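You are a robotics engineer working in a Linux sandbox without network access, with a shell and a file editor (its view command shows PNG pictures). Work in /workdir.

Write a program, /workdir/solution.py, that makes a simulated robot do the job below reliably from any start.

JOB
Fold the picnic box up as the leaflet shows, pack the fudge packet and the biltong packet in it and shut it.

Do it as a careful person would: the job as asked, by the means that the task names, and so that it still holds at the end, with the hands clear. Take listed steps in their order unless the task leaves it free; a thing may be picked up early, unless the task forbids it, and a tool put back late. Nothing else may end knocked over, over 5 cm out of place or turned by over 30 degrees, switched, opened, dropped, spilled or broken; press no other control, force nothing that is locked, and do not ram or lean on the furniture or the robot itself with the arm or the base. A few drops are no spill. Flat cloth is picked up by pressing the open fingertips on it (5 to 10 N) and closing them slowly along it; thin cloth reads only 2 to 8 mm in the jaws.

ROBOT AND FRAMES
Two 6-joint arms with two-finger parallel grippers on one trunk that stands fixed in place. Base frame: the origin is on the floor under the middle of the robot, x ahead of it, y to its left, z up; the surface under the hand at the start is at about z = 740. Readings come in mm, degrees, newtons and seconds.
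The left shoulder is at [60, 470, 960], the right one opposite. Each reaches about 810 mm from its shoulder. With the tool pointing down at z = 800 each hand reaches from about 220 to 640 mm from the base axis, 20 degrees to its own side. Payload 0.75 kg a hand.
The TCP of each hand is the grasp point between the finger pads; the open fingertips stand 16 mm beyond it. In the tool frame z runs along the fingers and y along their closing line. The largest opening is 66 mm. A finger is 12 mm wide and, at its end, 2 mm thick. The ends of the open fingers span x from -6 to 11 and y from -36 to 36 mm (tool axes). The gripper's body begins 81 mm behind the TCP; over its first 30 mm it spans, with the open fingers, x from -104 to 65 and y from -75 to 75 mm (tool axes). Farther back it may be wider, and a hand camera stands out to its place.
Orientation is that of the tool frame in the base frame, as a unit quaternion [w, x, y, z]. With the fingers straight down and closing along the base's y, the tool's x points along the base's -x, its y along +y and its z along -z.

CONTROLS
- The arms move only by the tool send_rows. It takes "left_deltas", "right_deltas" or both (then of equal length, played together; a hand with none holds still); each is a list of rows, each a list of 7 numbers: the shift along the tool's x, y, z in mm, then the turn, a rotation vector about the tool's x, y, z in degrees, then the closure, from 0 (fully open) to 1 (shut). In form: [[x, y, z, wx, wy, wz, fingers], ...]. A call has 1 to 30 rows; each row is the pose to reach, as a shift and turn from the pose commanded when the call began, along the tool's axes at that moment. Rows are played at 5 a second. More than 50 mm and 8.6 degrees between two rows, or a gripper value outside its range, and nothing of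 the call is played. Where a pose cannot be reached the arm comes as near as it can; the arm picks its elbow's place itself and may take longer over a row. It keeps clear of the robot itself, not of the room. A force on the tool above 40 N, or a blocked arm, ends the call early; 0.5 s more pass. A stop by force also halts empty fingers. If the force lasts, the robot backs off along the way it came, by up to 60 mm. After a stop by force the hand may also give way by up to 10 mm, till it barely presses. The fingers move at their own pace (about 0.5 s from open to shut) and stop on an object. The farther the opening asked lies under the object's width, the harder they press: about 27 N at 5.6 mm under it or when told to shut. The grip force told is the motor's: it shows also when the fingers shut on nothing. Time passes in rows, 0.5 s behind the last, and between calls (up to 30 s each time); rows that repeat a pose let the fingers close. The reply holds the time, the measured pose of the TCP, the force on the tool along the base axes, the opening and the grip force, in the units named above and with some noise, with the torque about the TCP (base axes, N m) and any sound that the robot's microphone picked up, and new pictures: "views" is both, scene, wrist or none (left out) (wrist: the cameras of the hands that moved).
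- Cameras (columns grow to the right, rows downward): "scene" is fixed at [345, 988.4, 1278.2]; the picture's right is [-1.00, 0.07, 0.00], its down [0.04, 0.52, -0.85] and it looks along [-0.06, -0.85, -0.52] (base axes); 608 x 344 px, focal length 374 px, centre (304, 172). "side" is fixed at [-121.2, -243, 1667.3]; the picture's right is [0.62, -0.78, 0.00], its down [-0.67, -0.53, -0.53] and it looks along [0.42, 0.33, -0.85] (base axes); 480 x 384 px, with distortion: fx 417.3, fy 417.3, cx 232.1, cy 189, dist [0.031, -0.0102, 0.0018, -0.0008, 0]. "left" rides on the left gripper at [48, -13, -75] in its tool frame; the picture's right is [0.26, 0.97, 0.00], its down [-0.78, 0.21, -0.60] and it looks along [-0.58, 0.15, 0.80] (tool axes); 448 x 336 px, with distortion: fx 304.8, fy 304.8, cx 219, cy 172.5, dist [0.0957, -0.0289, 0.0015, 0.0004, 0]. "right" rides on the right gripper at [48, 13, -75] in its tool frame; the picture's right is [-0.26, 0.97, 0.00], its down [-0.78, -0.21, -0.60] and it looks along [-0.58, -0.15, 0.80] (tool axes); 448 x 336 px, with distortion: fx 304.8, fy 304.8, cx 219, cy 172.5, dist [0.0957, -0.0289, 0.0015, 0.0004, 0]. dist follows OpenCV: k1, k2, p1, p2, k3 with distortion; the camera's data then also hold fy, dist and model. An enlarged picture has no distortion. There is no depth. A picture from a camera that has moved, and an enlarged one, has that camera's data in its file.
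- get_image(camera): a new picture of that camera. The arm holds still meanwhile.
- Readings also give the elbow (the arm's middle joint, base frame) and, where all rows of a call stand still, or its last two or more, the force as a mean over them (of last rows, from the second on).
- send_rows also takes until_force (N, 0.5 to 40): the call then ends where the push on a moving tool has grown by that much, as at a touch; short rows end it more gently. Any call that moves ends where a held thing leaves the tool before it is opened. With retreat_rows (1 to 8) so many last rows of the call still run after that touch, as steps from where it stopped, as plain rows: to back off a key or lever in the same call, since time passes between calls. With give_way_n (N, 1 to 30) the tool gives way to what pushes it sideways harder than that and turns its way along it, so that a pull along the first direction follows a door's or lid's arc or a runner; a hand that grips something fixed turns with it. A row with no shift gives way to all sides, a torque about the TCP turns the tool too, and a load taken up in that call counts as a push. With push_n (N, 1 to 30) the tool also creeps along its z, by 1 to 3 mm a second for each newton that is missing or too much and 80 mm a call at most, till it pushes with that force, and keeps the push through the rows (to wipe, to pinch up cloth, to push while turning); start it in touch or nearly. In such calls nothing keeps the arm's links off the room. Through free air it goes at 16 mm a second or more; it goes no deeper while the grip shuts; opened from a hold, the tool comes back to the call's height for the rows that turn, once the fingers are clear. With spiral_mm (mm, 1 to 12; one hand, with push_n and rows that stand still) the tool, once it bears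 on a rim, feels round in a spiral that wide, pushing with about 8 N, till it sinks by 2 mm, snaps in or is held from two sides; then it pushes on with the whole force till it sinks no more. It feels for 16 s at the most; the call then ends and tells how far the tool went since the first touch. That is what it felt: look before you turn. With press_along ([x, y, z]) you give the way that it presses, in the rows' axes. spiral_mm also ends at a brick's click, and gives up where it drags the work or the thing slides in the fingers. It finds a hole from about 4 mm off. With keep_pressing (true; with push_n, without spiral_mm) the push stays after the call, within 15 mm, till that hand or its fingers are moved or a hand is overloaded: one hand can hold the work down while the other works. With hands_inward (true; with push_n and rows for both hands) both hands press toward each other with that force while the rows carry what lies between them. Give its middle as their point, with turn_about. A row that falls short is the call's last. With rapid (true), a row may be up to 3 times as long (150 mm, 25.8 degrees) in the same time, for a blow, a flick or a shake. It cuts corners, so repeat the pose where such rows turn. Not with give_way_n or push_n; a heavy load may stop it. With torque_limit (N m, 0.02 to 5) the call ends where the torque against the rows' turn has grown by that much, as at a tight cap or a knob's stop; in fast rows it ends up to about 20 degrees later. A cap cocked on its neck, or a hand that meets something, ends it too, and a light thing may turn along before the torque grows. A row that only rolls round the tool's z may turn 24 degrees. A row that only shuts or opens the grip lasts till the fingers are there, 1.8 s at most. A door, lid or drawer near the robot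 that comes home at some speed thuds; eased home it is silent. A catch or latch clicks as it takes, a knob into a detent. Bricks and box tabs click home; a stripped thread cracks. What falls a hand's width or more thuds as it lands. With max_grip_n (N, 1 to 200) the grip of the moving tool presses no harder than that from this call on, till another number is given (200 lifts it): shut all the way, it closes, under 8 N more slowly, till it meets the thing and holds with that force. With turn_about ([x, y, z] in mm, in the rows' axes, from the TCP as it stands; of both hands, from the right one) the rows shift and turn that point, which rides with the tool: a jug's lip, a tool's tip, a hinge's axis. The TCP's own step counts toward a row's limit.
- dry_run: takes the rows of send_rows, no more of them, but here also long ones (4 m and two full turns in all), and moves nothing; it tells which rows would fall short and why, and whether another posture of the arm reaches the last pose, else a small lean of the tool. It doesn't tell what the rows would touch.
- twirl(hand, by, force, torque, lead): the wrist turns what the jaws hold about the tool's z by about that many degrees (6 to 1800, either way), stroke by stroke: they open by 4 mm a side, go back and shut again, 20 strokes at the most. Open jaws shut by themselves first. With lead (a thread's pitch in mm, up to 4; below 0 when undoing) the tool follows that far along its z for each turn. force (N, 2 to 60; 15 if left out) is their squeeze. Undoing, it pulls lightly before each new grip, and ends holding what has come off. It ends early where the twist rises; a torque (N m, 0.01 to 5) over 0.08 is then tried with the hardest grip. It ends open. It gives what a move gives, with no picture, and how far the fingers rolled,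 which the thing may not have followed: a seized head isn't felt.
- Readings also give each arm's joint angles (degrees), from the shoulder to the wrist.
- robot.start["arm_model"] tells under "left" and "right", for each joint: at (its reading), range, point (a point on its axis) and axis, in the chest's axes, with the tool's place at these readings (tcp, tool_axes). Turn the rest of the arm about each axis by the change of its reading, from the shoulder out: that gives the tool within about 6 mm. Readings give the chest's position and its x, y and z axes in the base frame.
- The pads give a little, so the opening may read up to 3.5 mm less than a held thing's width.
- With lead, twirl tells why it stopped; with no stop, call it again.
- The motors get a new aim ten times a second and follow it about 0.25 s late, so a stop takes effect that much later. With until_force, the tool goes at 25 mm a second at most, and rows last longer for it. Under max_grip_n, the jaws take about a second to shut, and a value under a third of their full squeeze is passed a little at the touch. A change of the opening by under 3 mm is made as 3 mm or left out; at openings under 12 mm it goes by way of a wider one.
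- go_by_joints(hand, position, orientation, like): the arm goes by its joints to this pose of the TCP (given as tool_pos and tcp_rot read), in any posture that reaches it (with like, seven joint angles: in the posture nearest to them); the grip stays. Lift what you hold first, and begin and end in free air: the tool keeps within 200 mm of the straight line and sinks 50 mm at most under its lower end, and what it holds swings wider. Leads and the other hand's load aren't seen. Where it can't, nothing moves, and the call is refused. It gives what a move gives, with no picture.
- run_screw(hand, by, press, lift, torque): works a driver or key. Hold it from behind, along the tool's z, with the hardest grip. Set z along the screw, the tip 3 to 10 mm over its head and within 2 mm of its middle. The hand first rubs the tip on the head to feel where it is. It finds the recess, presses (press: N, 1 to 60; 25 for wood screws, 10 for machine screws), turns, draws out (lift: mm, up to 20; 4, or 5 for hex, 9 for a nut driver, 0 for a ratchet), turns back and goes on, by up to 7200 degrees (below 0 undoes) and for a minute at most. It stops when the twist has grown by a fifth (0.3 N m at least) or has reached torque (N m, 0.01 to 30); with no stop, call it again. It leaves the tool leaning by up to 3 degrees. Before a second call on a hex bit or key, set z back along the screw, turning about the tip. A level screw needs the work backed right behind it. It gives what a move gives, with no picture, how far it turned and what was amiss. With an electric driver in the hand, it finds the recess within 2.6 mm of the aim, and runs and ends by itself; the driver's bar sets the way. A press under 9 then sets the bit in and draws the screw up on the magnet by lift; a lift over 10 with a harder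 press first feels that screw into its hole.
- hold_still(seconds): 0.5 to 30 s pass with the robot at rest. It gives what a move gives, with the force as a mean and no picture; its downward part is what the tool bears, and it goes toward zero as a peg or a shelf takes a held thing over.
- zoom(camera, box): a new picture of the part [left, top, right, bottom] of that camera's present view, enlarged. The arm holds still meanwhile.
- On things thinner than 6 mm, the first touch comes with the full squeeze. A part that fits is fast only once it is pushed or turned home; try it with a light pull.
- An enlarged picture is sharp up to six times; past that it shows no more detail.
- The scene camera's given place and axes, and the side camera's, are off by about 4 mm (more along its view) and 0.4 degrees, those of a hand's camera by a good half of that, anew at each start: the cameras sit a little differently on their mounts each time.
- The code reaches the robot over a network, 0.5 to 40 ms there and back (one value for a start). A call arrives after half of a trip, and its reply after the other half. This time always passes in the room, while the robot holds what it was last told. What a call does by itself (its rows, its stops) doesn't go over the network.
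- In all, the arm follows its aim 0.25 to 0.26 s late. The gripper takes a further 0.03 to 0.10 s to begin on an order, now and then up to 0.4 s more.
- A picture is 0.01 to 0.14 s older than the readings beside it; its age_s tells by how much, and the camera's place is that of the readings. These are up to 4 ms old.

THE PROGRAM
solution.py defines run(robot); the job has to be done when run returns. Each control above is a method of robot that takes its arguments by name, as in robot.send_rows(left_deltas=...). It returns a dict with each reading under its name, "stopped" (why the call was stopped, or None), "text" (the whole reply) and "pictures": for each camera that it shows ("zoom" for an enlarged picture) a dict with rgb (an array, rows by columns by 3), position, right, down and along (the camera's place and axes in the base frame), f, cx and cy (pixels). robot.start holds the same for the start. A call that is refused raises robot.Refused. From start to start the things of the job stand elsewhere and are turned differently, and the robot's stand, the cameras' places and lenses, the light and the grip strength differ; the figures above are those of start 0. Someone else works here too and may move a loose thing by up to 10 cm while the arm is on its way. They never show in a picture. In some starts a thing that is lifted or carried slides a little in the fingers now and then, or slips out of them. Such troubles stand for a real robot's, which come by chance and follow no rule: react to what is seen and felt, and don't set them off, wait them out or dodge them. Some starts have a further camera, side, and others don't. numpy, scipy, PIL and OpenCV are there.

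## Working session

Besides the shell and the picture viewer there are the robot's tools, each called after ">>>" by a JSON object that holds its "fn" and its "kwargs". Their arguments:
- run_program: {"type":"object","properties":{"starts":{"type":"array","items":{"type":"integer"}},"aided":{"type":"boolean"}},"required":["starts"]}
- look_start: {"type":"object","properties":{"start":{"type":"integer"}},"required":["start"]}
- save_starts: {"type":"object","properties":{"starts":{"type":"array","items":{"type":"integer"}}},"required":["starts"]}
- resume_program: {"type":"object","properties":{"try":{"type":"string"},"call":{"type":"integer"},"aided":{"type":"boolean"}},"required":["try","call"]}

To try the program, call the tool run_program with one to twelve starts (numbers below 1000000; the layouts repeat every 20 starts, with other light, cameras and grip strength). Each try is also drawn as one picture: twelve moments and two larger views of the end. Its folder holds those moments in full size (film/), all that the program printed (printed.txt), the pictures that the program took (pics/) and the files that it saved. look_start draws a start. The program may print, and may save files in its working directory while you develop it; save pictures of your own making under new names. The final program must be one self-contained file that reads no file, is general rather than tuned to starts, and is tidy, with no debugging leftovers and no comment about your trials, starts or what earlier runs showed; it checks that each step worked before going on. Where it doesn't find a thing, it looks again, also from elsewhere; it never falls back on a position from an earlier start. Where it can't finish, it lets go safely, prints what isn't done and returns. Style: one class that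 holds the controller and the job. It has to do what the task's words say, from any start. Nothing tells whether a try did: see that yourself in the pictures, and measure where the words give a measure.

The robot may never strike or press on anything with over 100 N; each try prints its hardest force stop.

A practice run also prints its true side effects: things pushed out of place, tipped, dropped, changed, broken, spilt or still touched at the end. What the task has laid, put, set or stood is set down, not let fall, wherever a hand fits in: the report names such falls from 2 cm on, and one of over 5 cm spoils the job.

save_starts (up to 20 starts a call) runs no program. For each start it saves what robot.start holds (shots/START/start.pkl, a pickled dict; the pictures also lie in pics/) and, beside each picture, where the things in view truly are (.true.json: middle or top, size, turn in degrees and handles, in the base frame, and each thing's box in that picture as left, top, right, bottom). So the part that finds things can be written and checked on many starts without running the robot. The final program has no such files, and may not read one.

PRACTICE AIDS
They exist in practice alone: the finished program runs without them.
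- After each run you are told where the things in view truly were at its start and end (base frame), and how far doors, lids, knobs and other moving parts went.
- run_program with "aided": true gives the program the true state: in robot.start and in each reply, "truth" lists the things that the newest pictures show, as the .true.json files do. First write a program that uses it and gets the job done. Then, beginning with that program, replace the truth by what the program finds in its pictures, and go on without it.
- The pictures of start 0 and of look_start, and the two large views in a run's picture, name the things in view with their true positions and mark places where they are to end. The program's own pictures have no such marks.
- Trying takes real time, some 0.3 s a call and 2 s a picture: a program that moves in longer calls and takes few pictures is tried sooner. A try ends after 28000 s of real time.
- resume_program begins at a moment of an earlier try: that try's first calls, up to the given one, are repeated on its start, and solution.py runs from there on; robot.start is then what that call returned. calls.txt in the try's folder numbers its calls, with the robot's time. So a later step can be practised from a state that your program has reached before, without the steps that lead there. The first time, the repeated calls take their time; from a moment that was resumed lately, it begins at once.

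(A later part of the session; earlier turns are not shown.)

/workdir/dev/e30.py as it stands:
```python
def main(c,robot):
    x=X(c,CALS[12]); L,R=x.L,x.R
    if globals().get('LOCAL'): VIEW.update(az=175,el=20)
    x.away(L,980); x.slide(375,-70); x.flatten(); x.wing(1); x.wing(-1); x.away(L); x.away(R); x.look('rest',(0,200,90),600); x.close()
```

```bash
cd /workdir; cat dev/sim.py; cat dev/tail.py
```

```text
# local replica of robot + box, for design only
import mujoco, numpy as np, math, cv2, json, os
_G={}
for _f in ('lib','kin','vis'): exec(open(f'/workdir/dev/{_f}.py').read(),_G)
A,rv,lg,Rx,Ry,Rz,DOWN,R2q,fk,ik,SH,SG,PAN,TH,LIM,H=[_G[k] for k in 'A rv lg Rx Ry Rz DOWN R2q fk ik SH SG PAN TH LIM H'.split()]
KP=A(60,265,227,60,45,10.4); FR=A(.3,.68,.3,.1,.2,.3)*math.pi/180*KP; DAMP=A(7,24,20,6.8,6.3,1.2); ARM=A(.1,.395,.383,.14,.02,.05)
CREASE={'right side':176,'left side':176,'right back ear':48,'left back ear':48,'right front ear':48,'left front ear':48,'front wall':176,'wall top':168,'inner wall':167,
        'back wall':173,'lid':164,'right lid wing':160,'left lid wing':160,'lid flap':155}
def s3(v,k=1e-3): return ' '.join(f'{x*k:.6g}' for x in np.ravel(v))
def layout(start):
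    T={}
    for c in ('scene','side','left','right'):
        f=f'/workdir/shots/{start}/pics/000_{c}.true.json'
        if os.path.exists(f):
            d=json.load(open(f))
            for t in (d if isinstance(d,list) else d['things']): T[t['name']]=t
    return T
class Refused(Exception): pass
class Sim:
    Refused=Refused
    def __init__(s,start=12,box=None,k=.0019,share=.45,mu_f=1.,mu_t=.35,mu_c=.5,ang=None,err=None,seed=0,pk=.08,dt=.002,rest=None,bonus=.15,grip=27,locked=False,packed=False):
        T=layout(start); s.rng=np.random.default_rng(seed); s.share=share; s.bonus=bonus; s.err=err or {h:np.zeros(9) for h in H}
        b=T['picnic box']; bx,by,yaw=box or (*b['centre'][:2],b['yaw'])
        lx=next((t['centre'][0] for n,t in T.items() if 'leaflet' in n),674); s.lx=lx
        meshes=[]; act=[]; eq=[]; W=[]
        def finger(sg):
            P=[(x,y*sg,z) for z,x0,x1,y1 in ((16,-2.5,7.5,2),(6,-5.5,10.5,4),(-39,-18,23,18),(-75,-20,25,28)) for x in (x0,x1) for y in (0,y1)]
            return P
        for sg in (1,-1): meshes.append(f'<mesh name="f{sg}" vertex="{s3(finger(sg))}"/>')
        for h in H:
            ax=('0 0 1','0 1 0','0 1 0','0 0 1','0 1 0','0 0 1'); pos=(SH[h]+s.err[h][6:9],(0,0,0),(60,0,300),(0,0,200),(0,0,100),(0,0,70))
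            x=''; c=2 if h=='left' else 4; col=f'contype="{c}" conaffinity="{7-c}" rgba=".25 .25 .3 1"'
            geo=('',f'<geom name="{h} upper" type="capsule" fromto="0 0 0 0 0 .3" size=".035" {col}/>',f'<geom name="{h} fore" type="capsule" fromto="0 0 0 0 0 .2" size=".032" {col}/>',
                 f'<geom name="{h} fore2" type="box" pos="0 0 .06" size=".022 .04 .055" {col}/>',f'<geom name="{h} wrist" type="box" pos="0 0 .03" size=".03 .035 .04" {col}/>','')
            for i in range(6):
                x+=f'<body name="{h}{i}" pos="{s3(pos[i])}" gravcomp="1"><inertial pos="0 0 .05" mass="{(.8,.8,.35,.35,.15,.5)[i]}" diaginertia=".002 .002 .001"/><joint name="{h}{i}" axis="{ax[i]}" damping="{DAMP[i]}" armature="{ARM[i]}" frictionloss="{FR[i]}" solreffriction=".005 1" solimpfriction=".99 .999 .001"/>'+geo[i]
                act.append(f'<position joint="{h}{i}" kp="{KP[i]}"/>')
            x+=f'<body name="{h}" pos="0 0 .13" gravcomp="1"><geom name="{h} rail" type="box" pos="{s3((2.5,0,-96))}" size="{s3((25,75,15))}" mass=".01" {col}/><geom name="{h} mount" type="box" pos="{s3((-62,0,-128))}" size="{s3((42,24,24))}" mass=".01" {col}/><geom name="{h} cam" type="box" pos="{s3((52,-13 if h=="left" else 13,-84))}" size="{s3((13,10,13))}" mass=".01" {col}/>'
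            for sg in (1,-1):
                x+=f'<body name="{h}f{sg}" gravcomp="1"><joint name="{h}f{sg}" type="slide" axis="0 {sg} 0" armature=".25" damping="40"/><geom name="{h} finger{sg}" type="mesh" mesh="f{sg}" mass=".05" priority="2" friction="{mu_f} .005 .0001" {col.replace(".25 .25 .3",".35 .35 .5" if sg>0 else ".5 .3 .3")}/></body>'
            act.append(f'<position joint="{h}f1" kp="19200" forcerange="-54 54"/>'); eq.append(f'<joint joint1="{h}f1" joint2="{h}f-1" solref=".004 1" solimp=".99 .999 .001"/>')
            W.append(x+'</body>'*7)
        def panel(n,o0):
            par,p,a,poly=PAN[n]; o=A(*p,0); poly=np.array(poly,float)
            if n=='inner wall': poly=poly[[0,9,10,11]]
            if n=='base': poly[:2,1]=-83
            V=[(u-o[0],v-o[1],z) for u,v in poly for z in (-TH/2,TH/2)]; meshes.append(f'<mesh name="{n}" vertex="{s3(V)}"/>')
            col='.8 .6 .35' if n in('base','lid','wall top') else '.85 .5 .3' if 'ear' in n or 'wing' in n else '.75 .65 .3' if 'side' in n or 'flap' in n or 'inner' in n else '.7 .55 .4'
            g=f'<geom name="{n}" type="mesh" mesh="{n}" density="180" friction="{mu_c} .005 .0001" rgba="{col} 1"/>'
            def extra(nm,P):
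                meshes.append(f'<mesh name="{nm}" vertex="{s3([(u-o[0],v-o[1],z) for u,v in P for z in (-TH/2,TH/2)])}"/>')
                return f'<geom name="{nm}" type="mesh" mesh="{nm}" density="180" friction="{mu_c} .005 .0001" rgba="{col} 1"/>'
            rect=lambda a,b,c,d:[(a,c),(b,c),(b,d),(a,d)]
            if n=='inner wall':
                for j in (1,5): g+=extra(f'tab{j}',np.array(PAN[n][3],float)[j:j+4])
            if n=='base':
                for j,r in enumerate(((-86.5,86.5,-91.5,-87.5),(-86.5,-67,-87.5,-83),(-29,29,-87.5,-83),(67,86.5,-87.5,-83))): g+=extra(f'base{j}',rect(*r))
            kids=''.join(panel(m,o) for m in PAN if PAN[m][0]==n)
            if par is None: return f'<body name="base" pos="{s3((bx,by,741.4))}" quat="{s3(R2q(Rz(yaw)),1)}"><freejoint name="base"/>{g}{kids}</body>'
            kk=k*CREASE[n]/176*180/math.pi
            return f'<body name="{n}" pos="{s3(o-o0)}"><joint name="{n}" axis="{a[0]} {a[1]} 0" stiffness="{kk*5.5}" damping="{kk*.03}" armature="4e-5" range="-3 3.002" solreflimit=".005 1"/>{g}{kids}</body>'
        W.append(panel('base',A(0,0,0)))
        for n,col in (('fudge packet','.9 .8 .1'),('biltong packet','.7 .1 .1')):
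            t=T.get(n) or {'centre':[300 if 'fudge' in n else 420,-300,751],'yaw':0,'size':[110,45,22] if 'fudge' in n else [120,50,22]}
            if packed: t=dict(t,centre=A(bx,by,754)+Rz(yaw)@A(-32 if 'fudge' in n else 30,3,0),yaw=yaw+90)
            W.append(f'<body name="{n}" pos="{s3(t["centre"])}" quat="{s3(R2q(Rz(t["yaw"])),1)}"><freejoint name="{n}"/><geom name="{n}" type="box" size="{s3(t["size"],5e-4)}" mass="{.125 if "fudge" in n else .07}" friction=".5 .005 .0001" rgba="{col} 1"/></body>')
        meshes.append('<mesh name="l1" vertex="%s"/><mesh name="l2" vertex="%s"/>'%(s3([(x,y,z) for x,z in((-96,0),(96,0),(-5,265)) for y in(-210,210)]),s3([(x,y,z) for x,z in((-96,0),(96,0),(5,265),(-96,3)) for y in(-210,210)])))
        xml=f'''<mujoco><compiler angle="radian"/><option timestep="{dt}" integrator="implicitfast" cone="elliptic" impratio="10"><flag multiccd="enable"/></option>
<default><geom solref=".005 1" solimp=".97 .995 .001" condim="3" contype="1" conaffinity="7"/></default><asset>{"".join(meshes)}</asset><worldbody>
<geom name="table" type="plane" pos=".5 0 .74" size=".4 .8 .02" priority="1" friction="{mu_t} .005 .0001" rgba=".4 .6 .45 1"/>
<geom name="shelf" type="box" pos="0 0 .8115" size=".158 .6 .0215" rgba=".15 .15 .15 1" group="3"/>
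<geom name="leaflet1" type="mesh" mesh="l1" pos="{s3((lx,330,740))}" rgba=".9 .9 .85 1" group="3"/><geom name="leaflet2" type="mesh" mesh="l2" pos="{s3((lx,-126,740))}" rgba=".9 .9 .85 1" group="3"/>
{"".join(W)}</worldbody><equality>{"".join(eq)}{"".join(f'<joint name="lock{i}" joint1="{n}" polycoef="1.5708 0 0 0 0" active="false"/>' for i,n in enumerate(("front wall","wall top","inner wall")))}</equality><actuator>{"".join(act)}</actuator></mujoco>'''
        s.m=m=mujoco.MjModel.from_xml_string(xml); s.d=d=mujoco.MjData(m)
        s.qa={h:[m.joint(f'{h}{i}').qposadr[0] for i in range(6)] for h in H}; s.fa={h:[m.joint(f'{h}f{g}').qposadr[0] for g in (1,-1)] for h in H}
        s.names=list(CREASE); s.ca=np.array([m.joint(n).qposadr[0] for n in s.names]); s.acc=np.zeros(14); s.cmd={}; s.gcmd={h:0. for h in H}; s.gnow=dict(s.gcmd); s.grip=grip; s.maxgrip={h:grip for h in H}
        for i,h in enumerate(H):
            s.cmd[h]=(A(455,334,1013) if h=='left' else A(338,-99,974),DOWN); q=np.radians(ik(h,*s.cmd[h])); d.qpos[s.qa[h]]=q+np.radians(s.err[h][:6]); d.ctrl[7*i:7*i+6]=d.qpos[s.qa[h]]; d.qpos[s.fa[h]]=.033; d.ctrl[7*i+6]=.033
        for n,a in (ang or {}).items():
            j=s.names.index(n); d.qpos[s.ca[j]]=m.qpos_spring[s.ca[j]]=math.radians(a); s.acc[j]=abs(a)
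        for n,a in (rest or {}).items():
            j=s.names.index(n); m.qpos_spring[s.ca[j]]=math.radians(a); s.acc[j]=abs(a)
        s.cj=np.array([m.joint(n).id for n in s.names]); s.k0=m.jnt_stiffness[s.cj].copy(); s.ref=np.degrees(m.qpos_spring[s.ca]); s.qf=np.degrees(d.qpos[s.ca])-np.clip(np.degrees(d.qpos[s.ca])-s.ref,-7,7)*-1/5.5; s.locked=False; s.hits={}; s.film=[]; s.amax=np.zeros(14); s.peak=0; s.calls=0; s.cams={}; s.watch=None
        if locked: d.eq_active[2:5]=1
        s.advance(.3); s.start=s.reply(); s.start['pictures']={}
    def qread(s,h): return np.degrees(s.d.qpos[s.qa[h]])-s.err[h][:6]
    def wrench(s,h):
        i=H.index(h); J=fk(h,s.qread(h),True)[2].copy(); J[:3]/=1000
        return -np.linalg.lstsq(J.T,s.d.actuator_force[7*i:7*i+6]-DAMP*s.d.qvel[[s.m.joint(f'{h}{j}').dofadr[0] for j in range(6)]],rcond=1e-4)[0]
    def advance(s,T):
        m,d=s.m,s.d
        for _ in range(round(T/.02)):
            for i,h in enumerate(H):
                s.gnow[h]+=np.clip(s.gcmd[h]-s.gnow[h],-.04,.04); d.ctrl[7*i+6]=.033*(1-s.gnow[h])-(.0028 if s.gnow[h]>.999 else 0)*0
                m.actuator_forcerange[7*i+6]=(-2*s.maxgrip[h],54)
            if _ or d.time>0: mujoco.mj_step(m,d,round(.02/m.opt.timestep))
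            a=np.degrees(d.qpos[s.ca]); r=s.ref; b=np.abs(a); t=np.maximum(0,b-14)*s.share; t=np.clip(np.sign(a)*np.maximum(t,np.abs(r)*(r*a>0)+(np.maximum(0,b-14)*(s.share+s.bonus)-np.abs(r))*.02/4),-28.6,95)
            r=np.where((a>0)&(t>np.maximum(r,0)),t,np.where((a<0)&(t<np.minimum(r,0)),t,r)); r=np.where(r>0,np.minimum(r,np.maximum(a+31,0)),r)
            s.ref=r; s.amax=np.maximum(s.amax,a); s.acc=np.maximum(s.acc,np.abs(a)); kk=1/5.5+4.5/5.5*np.exp(-np.maximum(0,s.acc-15)/12); s.qf=np.clip(s.qf,a-7/5.5,a+7/5.5); m.jnt_stiffness[s.cj]=s.k0*(kk+1); m.qpos_spring[s.ca]=np.radians((kk*r+s.qf)/(kk+1))
            if 0 and not s.locked and abs(a[6]+a[7]+a[8]-270)<2.5 and abs(a[6]-90)<3 and abs(a[7]-90)<20: s.locked=True; d.eq_active[2:5]=1
            if round(d.time/.02)%5==0 and d.time>0: s.contacts()
    def contacts(s):
        m,d=s.m,s.d; f=np.zeros(6); tot={}
        for i in range(d.ncon):
            a,b=sorted(m.geom(g).name for g in d.contact.geom[i])
            mujoco.mj_contactForce(m,d,i,f); tot[a,b]=tot.get((a,b),0)+f[0]
        for k,v in tot.items():
            if v>.05: s.hits[k]=max(s.hits.get(k,0),round(v,1))
        s.now=tot
        if not hasattr(s,'pairs'):
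            nm=[m.geom(i).name for i in range(m.ngeom)]; Lg=[i for i,n in enumerate(nm) if n.startswith('left ') and n not in CREASE]; Rg=[i for i,n in enumerate(nm) if n.startswith('right ') and n not in CREASE]
            fx=[i for i,n in enumerate(nm) if n in('shelf','leaflet1','leaflet2')]; card=[i for i,n in enumerate(nm) if n in CREASE or n in('base','table')]
            s.pairs=np.array([(a,b) for a in Lg for b in Rg]+[(a,b) for a in Lg+Rg for b in fx]+[(a,b) for a in Lg+Rg for b in card if 'finger' not in nm[a]]); s.near={}; s.nm=nm; s.tag=''
        a,b=s.pairs.T; rb=np.where(m.geom_rbound>0,m.geom_rbound,9)
        for a,b in s.pairs[np.linalg.norm(d.geom_xpos[a]-d.geom_xpos[b],axis=1)<rb[a]+rb[b]+.012]:
            x=mujoco.mj_geomDistance(m,d,a,b,.012,None)*1000; k=s.nm[a]+'|'+s.nm[b]
            if x<11.9 and x!=0 and x<s.near.get(k,(99,))[0]: s.near[k]=(round(x),s.calls)
    def ang(s): return dict(zip(s.names,np.degrees(s.d.qpos[s.ca]).round(1).tolist()))
    def rests(s): return dict(zip(s.names,s.ref.round(1).tolist()))
    def truth(s):
        d=s.d; out=[]
        for n in ('base','fudge packet','biltong packet'):
            R=d.body(n).xmat.reshape(3,3)
            out.append({'name':'picnic box' if n=='base' else n,'centre':(d.body(n).xpos*1000).round(1).tolist(),'yaw':round(math.degrees(math.atan2(R[1,0],R[0,0])),1),'tilt':round(math.degrees(math.acos(min(1,R[2,2])))),'R':R.copy()})
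        for n,a in s.ang().items(): out.append({'name':'picnic box '+n,'now':a,'pivot':(d.body(n).xpos*1000).round(1).tolist()})
        return out
    def reply(s,stopped=None):
        r={'time':round(s.d.time,2),'stopped':stopped,'text':'','pictures':{},'truth':s.truth()}; s.calls+=1
        for i,h in enumerate(H):
            q=s.qread(h); p,R=fk(h,q); w=s.wrench(h)
            r.update({h+'_tool_pos':p.round(1).tolist(),h+'_tcp_rot':R2q(R),h+'_force':w[:3].round(1).tolist(),h+'_ft_torque':w[3:].round(2).tolist(),
                      h+'_finger_gap':round(max(0,s.d.qpos[s.fa[h]].sum()*1000),1),h+'_grasp_force':round(max(0,-s.d.actuator_force[7*i+6]/2),1)})
        return r
    def hold_still(s,seconds): s.advance(seconds); return s.reply()
    def get_image(s,camera): s.calls+=1; return {'pictures':{camera:None},'truth':s.truth(),'time':round(s.d.time,2)}
    def zoom(s,camera,box): return s.get_image('zoom')
    def send_rows(s,left_deltas=None,right_deltas=None,views=None,max_grip_n=None):
        rows={h:np.array(r,float) for h,r in zip(H,(left_deltas,right_deltas)) if r is not None}; n=len(next(iter(rows.values()))); P={}
        if n>30: raise Refused('rows')
        for h,r in rows.items():
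            if max_grip_n: s.maxgrip[h]=min(s.grip,max_grip_n)
            p0,R0=s.cmd[h]; P[h]=[(p0,R0,s.gcmd[h])]+[(p0+R0@x[:3],R0@rv(x[3:6]),x[6]) for x in r]
            for a,b in zip(P[h],P[h][1:]):
                if np.linalg.norm(a[0]-b[0])>50 or np.linalg.norm(lg(a[1].T@b[1]))>8.6 or not 0<=b[2]<=1: raise Refused(f'row too long {h} {b[0]-a[0]} {lg(a[1].T@b[1])}')
        stop=None
        for k in range(n):
            for f in (.5,1):
                for h in P:
                    a,b=P[h][k],P[h][k+1]; s.cmd[h]=(a[0]+(b[0]-a[0])*f,a[1]@rv(lg(a[1].T@b[1])*f)); s.gcmd[h]=b[2]; q=ik(h,*s.cmd[h]); i=H.index(h)
                    if q is None: raise Refused('unreachable')
                    old=np.degrees(s.d.ctrl[7*i:7*i+6])-s.err[h][:6]
                    alt=q*A(1,1,1,1,-1,1)+A(0,0,0,180,0,180); q,alt=[(x+180)%360-180 for x in (q,alt)]
                    if np.abs(alt-old).sum()<np.abs(q-old).sum(): q=alt
                    if np.abs(q-old).max()>40 or (q<LIM[:,0]-1).any() or (q>LIM[:,1]+1).any(): raise Refused(f'joint jump/limit {h} {q} {old}')
                    s.d.ctrl[7*i:7*i+6]=np.radians(q+s.err[h][:6])
                s.advance(.1)
                F=max(np.linalg.norm(s.wrench(h)[:3]) for h in H); s.peak=max(s.peak,F)
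                if F>52: stop=f'force {F:.0f}'; break
            if s.watch: s.watch()
            if stop: break
        if stop:
            for h in P: s.cmd[h]=fk(h,s.qread(h)); i=H.index(h); s.d.ctrl[7*i:7*i+6]=s.d.qpos[s.qa[h]]
        s.advance(.5); return s.reply(stop)
    def render(s,at,az=200,el=30,width=400,size=(400,300),allg=False,tag=''):
        w,h=size; D=1.2; al=-(Rz(az)@A(math.cos(math.radians(el)),0,math.sin(math.radians(el)))); ri=np.cross(al,A(0,0,1)); ri/=np.linalg.norm(ri); dn=np.cross(al,ri)
        f=w*D/(width/1000); X,Y=np.meshgrid((np.arange(w)-w/2)/f,(np.arange(h)-h/2)/f); V=(al+X[...,None]*ri+Y[...,None]*dn).reshape(-1,3); V/=np.linalg.norm(V,axis=1)[:,None]
        gid=np.zeros(w*h,np.int32); dist=np.zeros(w*h); N=np.zeros(w*h*3)
        mujoco.mj_multiRay(s.m,s.d,np.asarray(at)/1000-al*D,V.ravel(),np.array([1,1,1,allg,0,0],np.uint8),1,-1,gid,dist,N,w*h,10)
        N=N.reshape(-1,3); L=A(.3,.5,.8); img=s.m.geom_rgba[gid,:3]*(.62+.25*(N@L)+.25*np.abs(N@al))[:,None]; img[gid<0]=1
        img=(img.reshape(h,w,3).clip(0,1)*255).astype(np.uint8); g=gid.reshape(h,w); img[1:,1:][(g[1:,1:]!=g[:-1,1:])|(g[1:,1:]!=g[1:,:-1])]//=2
        cv2.putText(img,tag,(3,14),0,.45,(0,0,160),1,cv2.LINE_AA); return img
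    def snap(s,tag='',at=None,**kw): s.film.append(s.render(s.d.body('base').xpos*1000+A(0,0,50) if at is None else at,tag=tag,**kw))
    def save(s,cols=4,f='/workdir/dev/m.png'):
        if not s.film: return
        F=s.film+[np.zeros_like(s.film[0])]*(-len(s.film)%cols)
        cv2.imwrite(f,np.vstack([np.hstack(F[i:i+cols]) for i in range(0,len(F),cols)])[...,::-1])
def run(robot):
    import traceback, contextlib
    c=Ctl(robot)
    with open('out.txt','w') as f, contextlib.redirect_stdout(f):
        try: main(c,robot)
        except Exception: traceback.print_exc(file=f)
        finally: c.save()
```

```bash
cd /workdir; cat dev/vis.py dev/cal.py dev/e4.py; ls runs | tail -8; ls runs/044_start12; ls shots/12 shots/12/pics
```

```text
import cv2
TH=2.8
def mir(P): return [(-u,v) for u,v in P][::-1]
def flipv(P): return [(u,-v) for u,v in P][::-1]
_side=[(86.5,-88.3),(139.7,-88.3),(139.7,88.3),(86.5,88.3)]
_ear=[(89.5,88.2),(137.7,88.2),(137.7,128),(127.7,147.5),(89.5,147.5)]
_wing=[(82.2,151),(90,152.5),(99.5,158.5),(109,169),(118,183),(126.7,200),(126.7,293),(82.2,310.5)]
PAN={ # parent, hinge point, hinge axis, outline (ccw)
 'base':(None,(0,0),(1,0),[(-86.5,-91.5),(86.5,-91.5),(86.5,91.7),(-86.5,91.7)]),
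 'right side':('base',(86.5,0),(0,-1),_side),
 'left side':('base',(-86.5,0),(0,1),mir(_side)),
 'right back ear':('right side',(0,88.2),(1,0),_ear),
 'left back ear':('left side',(0,88.2),(1,0),mir(_ear)),
 'right front ear':('right side',(0,-88.2),(-1,0),flipv(_ear)),
 'left front ear':('left side',(0,-88.2),(-1,0),mir(flipv(_ear))),
 'front wall':('base',(0,-91.5),(-1,0),[(-88,-144.5),(88,-144.5),(88,-91.5),(-88,-91.5)]),
 'wall top':('front wall',(0,-144.5),(-1,0),[(-84,-151.3),(84,-151.3),(84,-144.5),(-84,-144.5)]),
 'inner wall':('wall top',(0,-151.3),(-1,0),[(-81.5,-202.5),(-66,-202.5),(-63.5,-205.3),(-32.5,-205.3),(-30,-202.5),(30,-202.5),(32.5,-205.3),(63.5,-205.3),(66,-202.5),(81.5,-202.5),(83.7,-151.3),(-83.7,-151.3)]),
 'back wall':('base',(0,91.7),(1,0),[(-86.5,91.7),(86.5,91.7),(86.5,144.7),(-86.5,144.7)]),
 'lid':('back wall',(0,144.7),(1,0),[(-82.2,144.7),(82.2,144.7),(82.2,318.1),(-82.2,318.1)]),
 'right lid wing':('lid',(82.2,0),(0,-1),_wing),
 'left lid wing':('lid',(-82.2,0),(0,1),mir(_wing)),
 'lid flap':('lid',(0,318.1),(1,0),[(-77.5,318.1),(77.5,318.1),(65.7,361.5),(-65.7,361.5)]),
}
def poses(ang):
    T={}
    for n,(par,p,a,_) in PAN.items():
        if par is None: T[n]=(np.eye(3),A(0,0,TH/2)); continue
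        R0,t0=T[par]; R=rv(A(*a,0)*ang.get(n,0.)); o=A(*p,0)
        T[n]=(R0@R,t0+R0@(o-R@o))
    return T
def project(cam,Pc):
    x=Pc[...,0]/Pc[...,2]; y=Pc[...,1]/Pc[...,2]
    if 'dist' in cam:
        k1,k2,p1,p2,k3=cam['dist']; r2=np.minimum(x*x+y*y,1.5); s=1+k1*r2+k2*r2*r2+k3*r2**3
        x,y=x*s+2*p1*x*y+p2*(r2+2*x*x),y*s+p1*(r2+2*y*y)+2*p2*x*y
    return np.stack([cam['cx']-.5+cam['f']*x,cam['cy']-.5+cam.get('fy',cam['f'])*y],-1)
def camRt(cam):
    M=np.stack([cam['right'],cam['down'],cam['along']],1); U,_,V=np.linalg.svd(M)
    return U@V,np.array(cam['position'],float)
def draw(cam,Rc,tc,ang,scale=2,img=None,col=(0,0,255)):
    if img is None: img=cv2.resize(cam['rgb'],None,fx=scale,fy=scale,interpolation=cv2.INTER_CUBIC)
    T=poses(ang)
    for n,(_,_,_,poly) in PAN.items():
        R,t=T[n]; P=np.c_[np.array(poly),np.full(len(poly),TH/2)]@R.T+t
        for a,b in zip(P,np.roll(P,-1,0)):
            Pc=(np.linspace(a,b,12)-tc)@Rc
            ok=(Pc[:,2]>10)&(np.hypot(Pc[:,0],Pc[:,1])<1.2*Pc[:,2])
            if ok.sum()>1: cv2.polylines(img,[((project(cam,Pc[ok])+.5)*scale*8-4).astype(np.int32)],False,col,1,cv2.LINE_AA,3)
    return img
def flat_samples(step=5):
    m=np.zeros((6200,3200),np.uint8); out=[]
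    polys=[np.array(v[3],float) for v in PAN.values()]
    def inside(p): return any(cv2.pointPolygonTest(P.astype('f'),(float(p[0]),float(p[1])),False)>=0 for P in polys)
    for P in polys:
        for a,b in zip(P,np.roll(P,-1,0)):
            L=np.linalg.norm(b-a)
            if L<8: continue
            d=(b-a)/L; n=A(d[1],-d[0])
            for s in np.arange(3,L-2.9,step):
                p=a+d*s
                if not inside(p+n*1) and not inside(p+n*7): out.append(np.r_[p,d,n])
    return np.array(out)
FS=flat_samples()
def fit_flat(cam,Rc,tc,sig_t=15.,sig_r=5.,verbose=False):
    rgb=cv2.GaussianBlur(cam['rgb'].astype('f'),(0,0),0.8)
    S=rgb.sum(2); F=(rgb[...,0]-rgb[...,1])/(S+40); hh,ww=S.shape
    R0,t0=Rc.copy(),tc.copy()
    P=np.c_[FS[:,:2],np.full(len(FS),TH)]; D=np.c_[FS[:,2:4],0*FS[:,0]]; N=np.c_[FS[:,4:6],0*FS[:,0]]
    for rng in (60,40,25,12,6,4,4):
        Pp=P.copy(); vis=((tc-P)*N).sum(1)>0; Pp[vis,2]=TH/2
        Pc=(Pp-tc)@Rc; ok=(Pc[:,2]>20)&(np.hypot(Pc[:,0],Pc[:,1])<1.0*Pc[:,2])
        Pp,Pc=Pp[ok],Pc[ok]; x=project(cam,Pc); d=project(cam,Pc+D[ok]@Rc)-x; d/=np.linalg.norm(d,axis=1)[:,None]
        n=np.c_[d[:,1],-d[:,0]]; n*=np.sign(((project(cam,Pc+N[ok]@Rc)-x)*n).sum(1))[:,None]
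        s=np.arange(-rng-6,rng+6.1,.5); X=(x[:,None]+s[None,:,None]*n[:,None]).astype('f')
        f=cv2.remap(F,X[...,0],X[...,1],cv2.INTER_LINEAR,borderValue=np.nan); br=cv2.remap(S,X[...,0],X[...,1],cv2.INTER_LINEAR,borderValue=0)
        g=f[:,9:-15]-f[:,15:-9]; wide=f[:,:-24]-f[:,24:]
        good=(br[:,:-24]>130)&(br[:,24:]>100)&(wide>0.05)&(f[:,:-24]<0.16)
        g=np.where(good&np.isfinite(g),g,0); k=(g*np.exp(-(s[12:-12]/rng/1.5)**2)).argmax(1); i=np.arange(len(k))
        sel=g[i,k]>0.02; e=s[12:-12][k]
        if sel.sum()<8: return Rc,tc,0,9,None
        Pp,n,tgt=Pp[sel],n[sel],(x+e[:,None]*n)[sel]
        for it in range(6):
            res=lambda R,t:((project(cam,(Pp-t)@R)-tgt)*n).sum(1)
            r=res(Rc,tc); J=np.stack([(res(Rc,tc+e*.01)-r)/.01 for e in np.eye(3)]+[(res(rv(e*.01)@Rc,tc)-r)/.01 for e in np.eye(3)],1)
            sc=max(0.7,rng/4/(1+it*.5)); w=1/(1+(r/sc)**2)**2/sc**2*0.3
            pr=np.r_[tc-t0,lg(Rc@R0.T)]; Wp=np.diag([1/sig_t**2]*3+[1/sig_r**2]*3)
            Hs=J.T@(J*w[:,None])+Wp; dx=-np.linalg.solve(Hs,J.T@(w*r)+Wp@pr)
            tc=tc+dx[:3]; Rc=rv(dx[3:])@Rc
    inl=np.abs(r)<1.5
    return Rc,tc,int(inl.sum()),float(np.sqrt(np.mean(r[inl]**2))) if inl.any() else 9,(Pp[inl],n[inl],tgt[inl])
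for f in ('lib','kin','vis'): exec(open(f'dev/{f}.py').read())
from scipy.optimize import least_squares
import sys
np.set_printoptions(precision=2)
SIG=np.r_[1,1,1,3,3,3, 10,10,10, 2.5,2.5,2.5, .25,.25,.25]
for run in sys.argv[1:]:
    L=pickle.load(open(f'runs/{run}/log.pkl','rb'))
    tr={t['name']:t for t in L[0]['truth']}; B=A(*tr['picnic box']['centre']); B[2]=740
    d=A(*tr['picnic box lid']['centre'])-A(*tr['picnic box wall top']['centre']); Q=Rz(np.degrees(np.arctan2(-d[0],d[1])))
    for h in H:
        obs=[]
        for r in L[1:]:
            if h not in r.get('pictures',{}): continue
            cam=r['pictures'][h]
            Rw,tw=camRt(cam); R0,t0=Q.T@Rw,Q.T@(tw-B)
            R,t,n,rms,M=fit_flat(cam,R0,t0)
            if n<25: continue
            p,Rt=A(*r[h+'_tool_pos']),q2R(r[h+'_tcp_rot']); q=ik(h,p,Rt)
            obs.append((cam,q,Rt.T@Rw,Rt.T@(tw-p),M))
        def res(z,sel):
            out=[]
            for cam,q,Rm,tm,(P,n,tgt) in sel:
                p,R=fk(h,q+z[:6]); p=p+z[6:9]
                Rc=Q.T@R@Rm@rv(z[12:15]); tc=Q.T@(p+R@(tm+z[9:12])-B)
                out.append(((project(cam,(P-tc)@Rc)-tgt)*n).sum(1)*.4)
            return np.concatenate(out+[z/SIG])
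        z=least_squares(res,np.zeros(15),args=(obs,),loss='soft_l1').x
        print(run,h,z.round(2).tolist(),np.sqrt(np.mean(res(z,obs)[:-15]**2))/.4, 'mount sd',np.std([o[3] for o in obs],0))
        p0=A(*L[0][h+'_tool_pos']); q=ik(h,p0,q2R(L[0][h+'_tcp_rot'])); print('   err at start pose',fk(h,q+z[:6])[0]+z[6:9]-p0)
        for k in range(3):
            z2=least_squares(res,np.zeros(15),args=(obs[k::3],),loss='soft_l1').x
            print('   subset',[ (fk(h,q+z2[:6])[0]+z2[6:9]-fk(h,q+z[:6])[0]-z[6:9]) for q in (ik(h,A(340,50,760),Rx(-30 if h=='left' else 30)@Rz(a)@DOWN) for a in (0,90))])
def main(c,robot):
    b=c.truth['picnic box']; B=A(*b['centre']); B[2]=740
    q={'left':ik('left',A(340,200,840),Rx(-25)@DOWN),'right':ik('right',A(340,0,840),Rx(35)@DOWN)}
    c.play({h:jpath(c,h,[q[h]]) for h in H})
    st=A(1,-1,1,1,1,1)
    for d in list(np.arange(.25,2.1,.25))+list(np.arange(1.75,-2.1,-.25))+[0,2,4,0,-3,0]:
        c.play({h:jpath(c,h,[q[h]+d*st]) for h in H}); c.log[-1]['tag']='hys'
    for k in range(4):
        c.note(robot.hold_still(seconds=2)); c.log[-1].update(tag='hys',cmd=dict(c.cmd))
    rng=np.random.default_rng(1)
    c.play({'right':jpath(c,'right',[ik('right',A(330,-300,1000),DOWN)])})
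    for h,sg in (('left',1),('right',-1)):
        if h=='right': c.play({'left':jpath(c,'left',[ik('left',A(330,400,1000),DOWN)])})
        for yaw in (-90,0,90):
          k=0
          while k<7:
            p=A(rng.uniform(280,380),B[1]+rng.uniform(-100,200) if h=='left' else B[1]+rng.uniform(-170,0),rng.uniform(860,960))
            R=Rx(-sg*rng.uniform(0,40))@Ry(rng.uniform(0,30))@Rz(yaw+rng.uniform(-20,20))@DOWN
            qq=ik(h,p,R)
            if qq is None or (np.abs(qq[[3,5]])>160).any() or qq[4]<15 or qq[2]<25 or qq[1]>65: continue
            cp=p+R@A(48,0,-75); al=R@A(-.58,-.15*-sg,.8); hit=cp+al*(740-cp[2])/al[2]-B
            if abs(hit[0])>110 or not -190<hit[1]<300: continue
            k+=1
            P=jpath(c,h,[qq],g=0); c.play({h:P+[P[-1]]*2},views='wrist')
    c.save()
037_start12
038_start12
039_start12
040_start12
041_start12
042_start12
043_start12
044_start12
calls.txt
film
film.png
log.pkl
out.txt
pics
printed.txt
solution.py
shots/12:
pics
start.pkl

shots/12/pics:
000_left.json
000_left.png
000_left.true.json
000_right.json
000_right.png
000_right.true.json
000_scene.json
000_scene.png
000_scene.true.json
000_side.json
000_side.png
000_side.true.json
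```

```bash
cd /workdir; dev/loc "12,box=(345,85,0),**TRAY(back_wall=22,lid=9,lid_flap=66)" dev/prim.py dev/st1.py dev/st2.py dev/st3.py dev/st4.py dev/e30.py
```

```text
[12] slid t=14.58 rs:91 ls:91 rbe:102 lbe:96 rfe:90 lfe:90 fw:89 wt:90 iw:90 bw:9 lf:65 [375.8, -70.2, 741.4] 0.2 0
[17] held t=23.38 rs:91 ls:91 rbe:102 lbe:96 rfe:90 lfe:90 fw:89 wt:90 iw:90 lf:65 [375.8, -70.1, 741.4] 0.2 0
   stroke from 0.1 to 40: off -2.2 gf 2.1 tip [115.  245.3  30.2]
[24] lift t=35.38 rs:91 ls:91 rbe:102 lbe:96 rfe:90 lfe:90 fw:89 wt:90 iw:90 rlw:17 lf:65 [375.8, -70.0, 741.4] 0.4 0
   stroke from 17.0 to 60: off -6.4 gf 1.3 tip [ 99.3 242.7  30.9]
[30] over 170 t=45.58 rs:91 ls:91 rbe:102 lbe:96 rfe:90 lfe:90 fw:89 wt:90 iw:90 rlw:172 lf:65 [375.7, -69.8, 741.4] 0.5 0
    left +y [ 31.9 243.5   8.3] -y [ 45.9 243.4   7.2] F [ 1.6 -0.8 14.1] T [ 7.1 10.9 -6. ] gap 14.0 gf 0.2 dq [ 0.3 -0.1 -0.2  0.2  0.   0. ]
[33] right lid wing t=48.38 rs:91 ls:91 rbe:102 lbe:96 rfe:90 lfe:90 fw:89 wt:90 iw:90 rlw:93 lf:65 [375.7, -69.8, 741.4] 0.5 0
   stroke from 0.1 to 40: off -9.5 gf 0.0 tip [-107.7  246.4   31.2]
[40] lift t=57.98 rs:91 ls:91 rbe:102 lbe:96 rfe:90 lfe:90 fw:89 wt:90 iw:90 rlw:93 llw:18 lf:65 [373.2, -72.9, 741.4] -1.1 0
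   stroke from 17.7 to 60: off -10.0 gf 1.2 tip [-95.7 245.7  32.7]
[46] over 170 t=68.38 rs:91 ls:91 rbe:101 lbe:96 rfe:90 lfe:90 fw:89 wt:90 iw:90 rlw:93 llw:158 lf:65 [364.1, -78.3, 741.3] -6.7 0
    left +y [-55.8 245.4  12.7] -y [-39.8 247.2  13.6] F [-5.5  5.3 18.1] T [-121.9 -102.9  -23. ] gap 16.1 gf 10.0 dq [-0.7  0.4  0.4 -0.2  0.9 -1.3]
[49] left lid wing t=71.18 rs:91 ls:91 rbe:99 lbe:96 rfe:90 lfe:90 fw:89 wt:90 iw:90 rlw:93 llw:81 lf:65 [358.9, -79.0, 741.5] -7.9 0
[56] rest t=83.18 rs:91 ls:91 rbe:99 lbe:96 rfe:90 lfe:90 fw:89 wt:90 iw:90 bw:8 l:-1 rlw:93 llw:81 lf:65 [346.9, -80.4, 741.4] -10.7 0
[63] under t=91.58 rs:91 ls:91 rbe:99 lbe:96 rfe:90 lfe:90 fw:91 wt:90 iw:90 bw:7 rlw:93 llw:81 lf:111 [349.9, -83.6, 741.4] -11.8 0
[65] up t=95.08 rs:91 ls:91 rbe:148 lbe:96 rfe:90 lfe:90 fw:89 wt:90 iw:90 bw:4 l:130 rlw:122 llw:48 lf:66 [352.7, -39.0, 741.3] -10.7 0
[67] ajar t=98.38 rs:91 ls:89 rbe:150 lbe:132 rfe:90 lfe:90 fw:89 wt:90 iw:91 bw:15 l:131 rlw:136 llw:-40 lf:67 [357.0, 10.0, 741.4] -10.7 0
[69] tucked t=101.88 rs:89 ls:89 rbe:151 lbe:132 rfe:90 lfe:90 fw:89 wt:90 iw:91 bw:16 l:130 rlw:134 llw:-40 lf:66 [357.0, 10.6, 741.4] -10.7 0
[71] in t=106.18 rs:89 ls:88 rbe:151 lbe:136 rfe:90 lfe:90 fw:89 wt:90 iw:91 bw:16 l:131 rlw:135 llw:-43 lf:69 [359.4, 50.1, 741.3] -10.9 0
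[73] free t=108.68 rs:89 ls:88 rbe:151 lbe:137 rfe:90 lfe:90 fw:89 wt:90 iw:91 bw:16 l:131 rlw:135 llw:-43 lf:69 [360.0, 54.9, 741.3] -10.9 0
[75] pressed t=111.18 rs:89 ls:88 rbe:151 lbe:137 rfe:90 lfe:90 fw:89 wt:90 iw:91 bw:16 l:131 rlw:135 llw:-43 lf:69 [360.7, 59.0, 741.4] -10.9 0
[81] shut t=118.18 rs:90 ls:90 rbe:103 lbe:97 rfe:90 lfe:90 fw:89 wt:90 iw:90 bw:16 l:90 rlw:95 llw:-24 lf:66 [366.2, 72.4, 741.4] -10.8 0
37.8s real, 118s sim, peak 33 {'base|fudge packet': 3.8, 'base|biltong packet': 2.8, 'biltong packet|right back ear': 4.4, 'biltong packet|inner wall': 2.5, 'base2|biltong packet': 1.3, 'biltong packet|tab5': 1.8, 'fudge packet|left back ear': 1.3, 'left rail|lid flap': 0.3}
near {'right mount|right back ear': (5, 53), 'left rail|right rail': (5, 74), 'left rail|lid': (0, 77), 'left rail|lid flap': (0, 80)}
```

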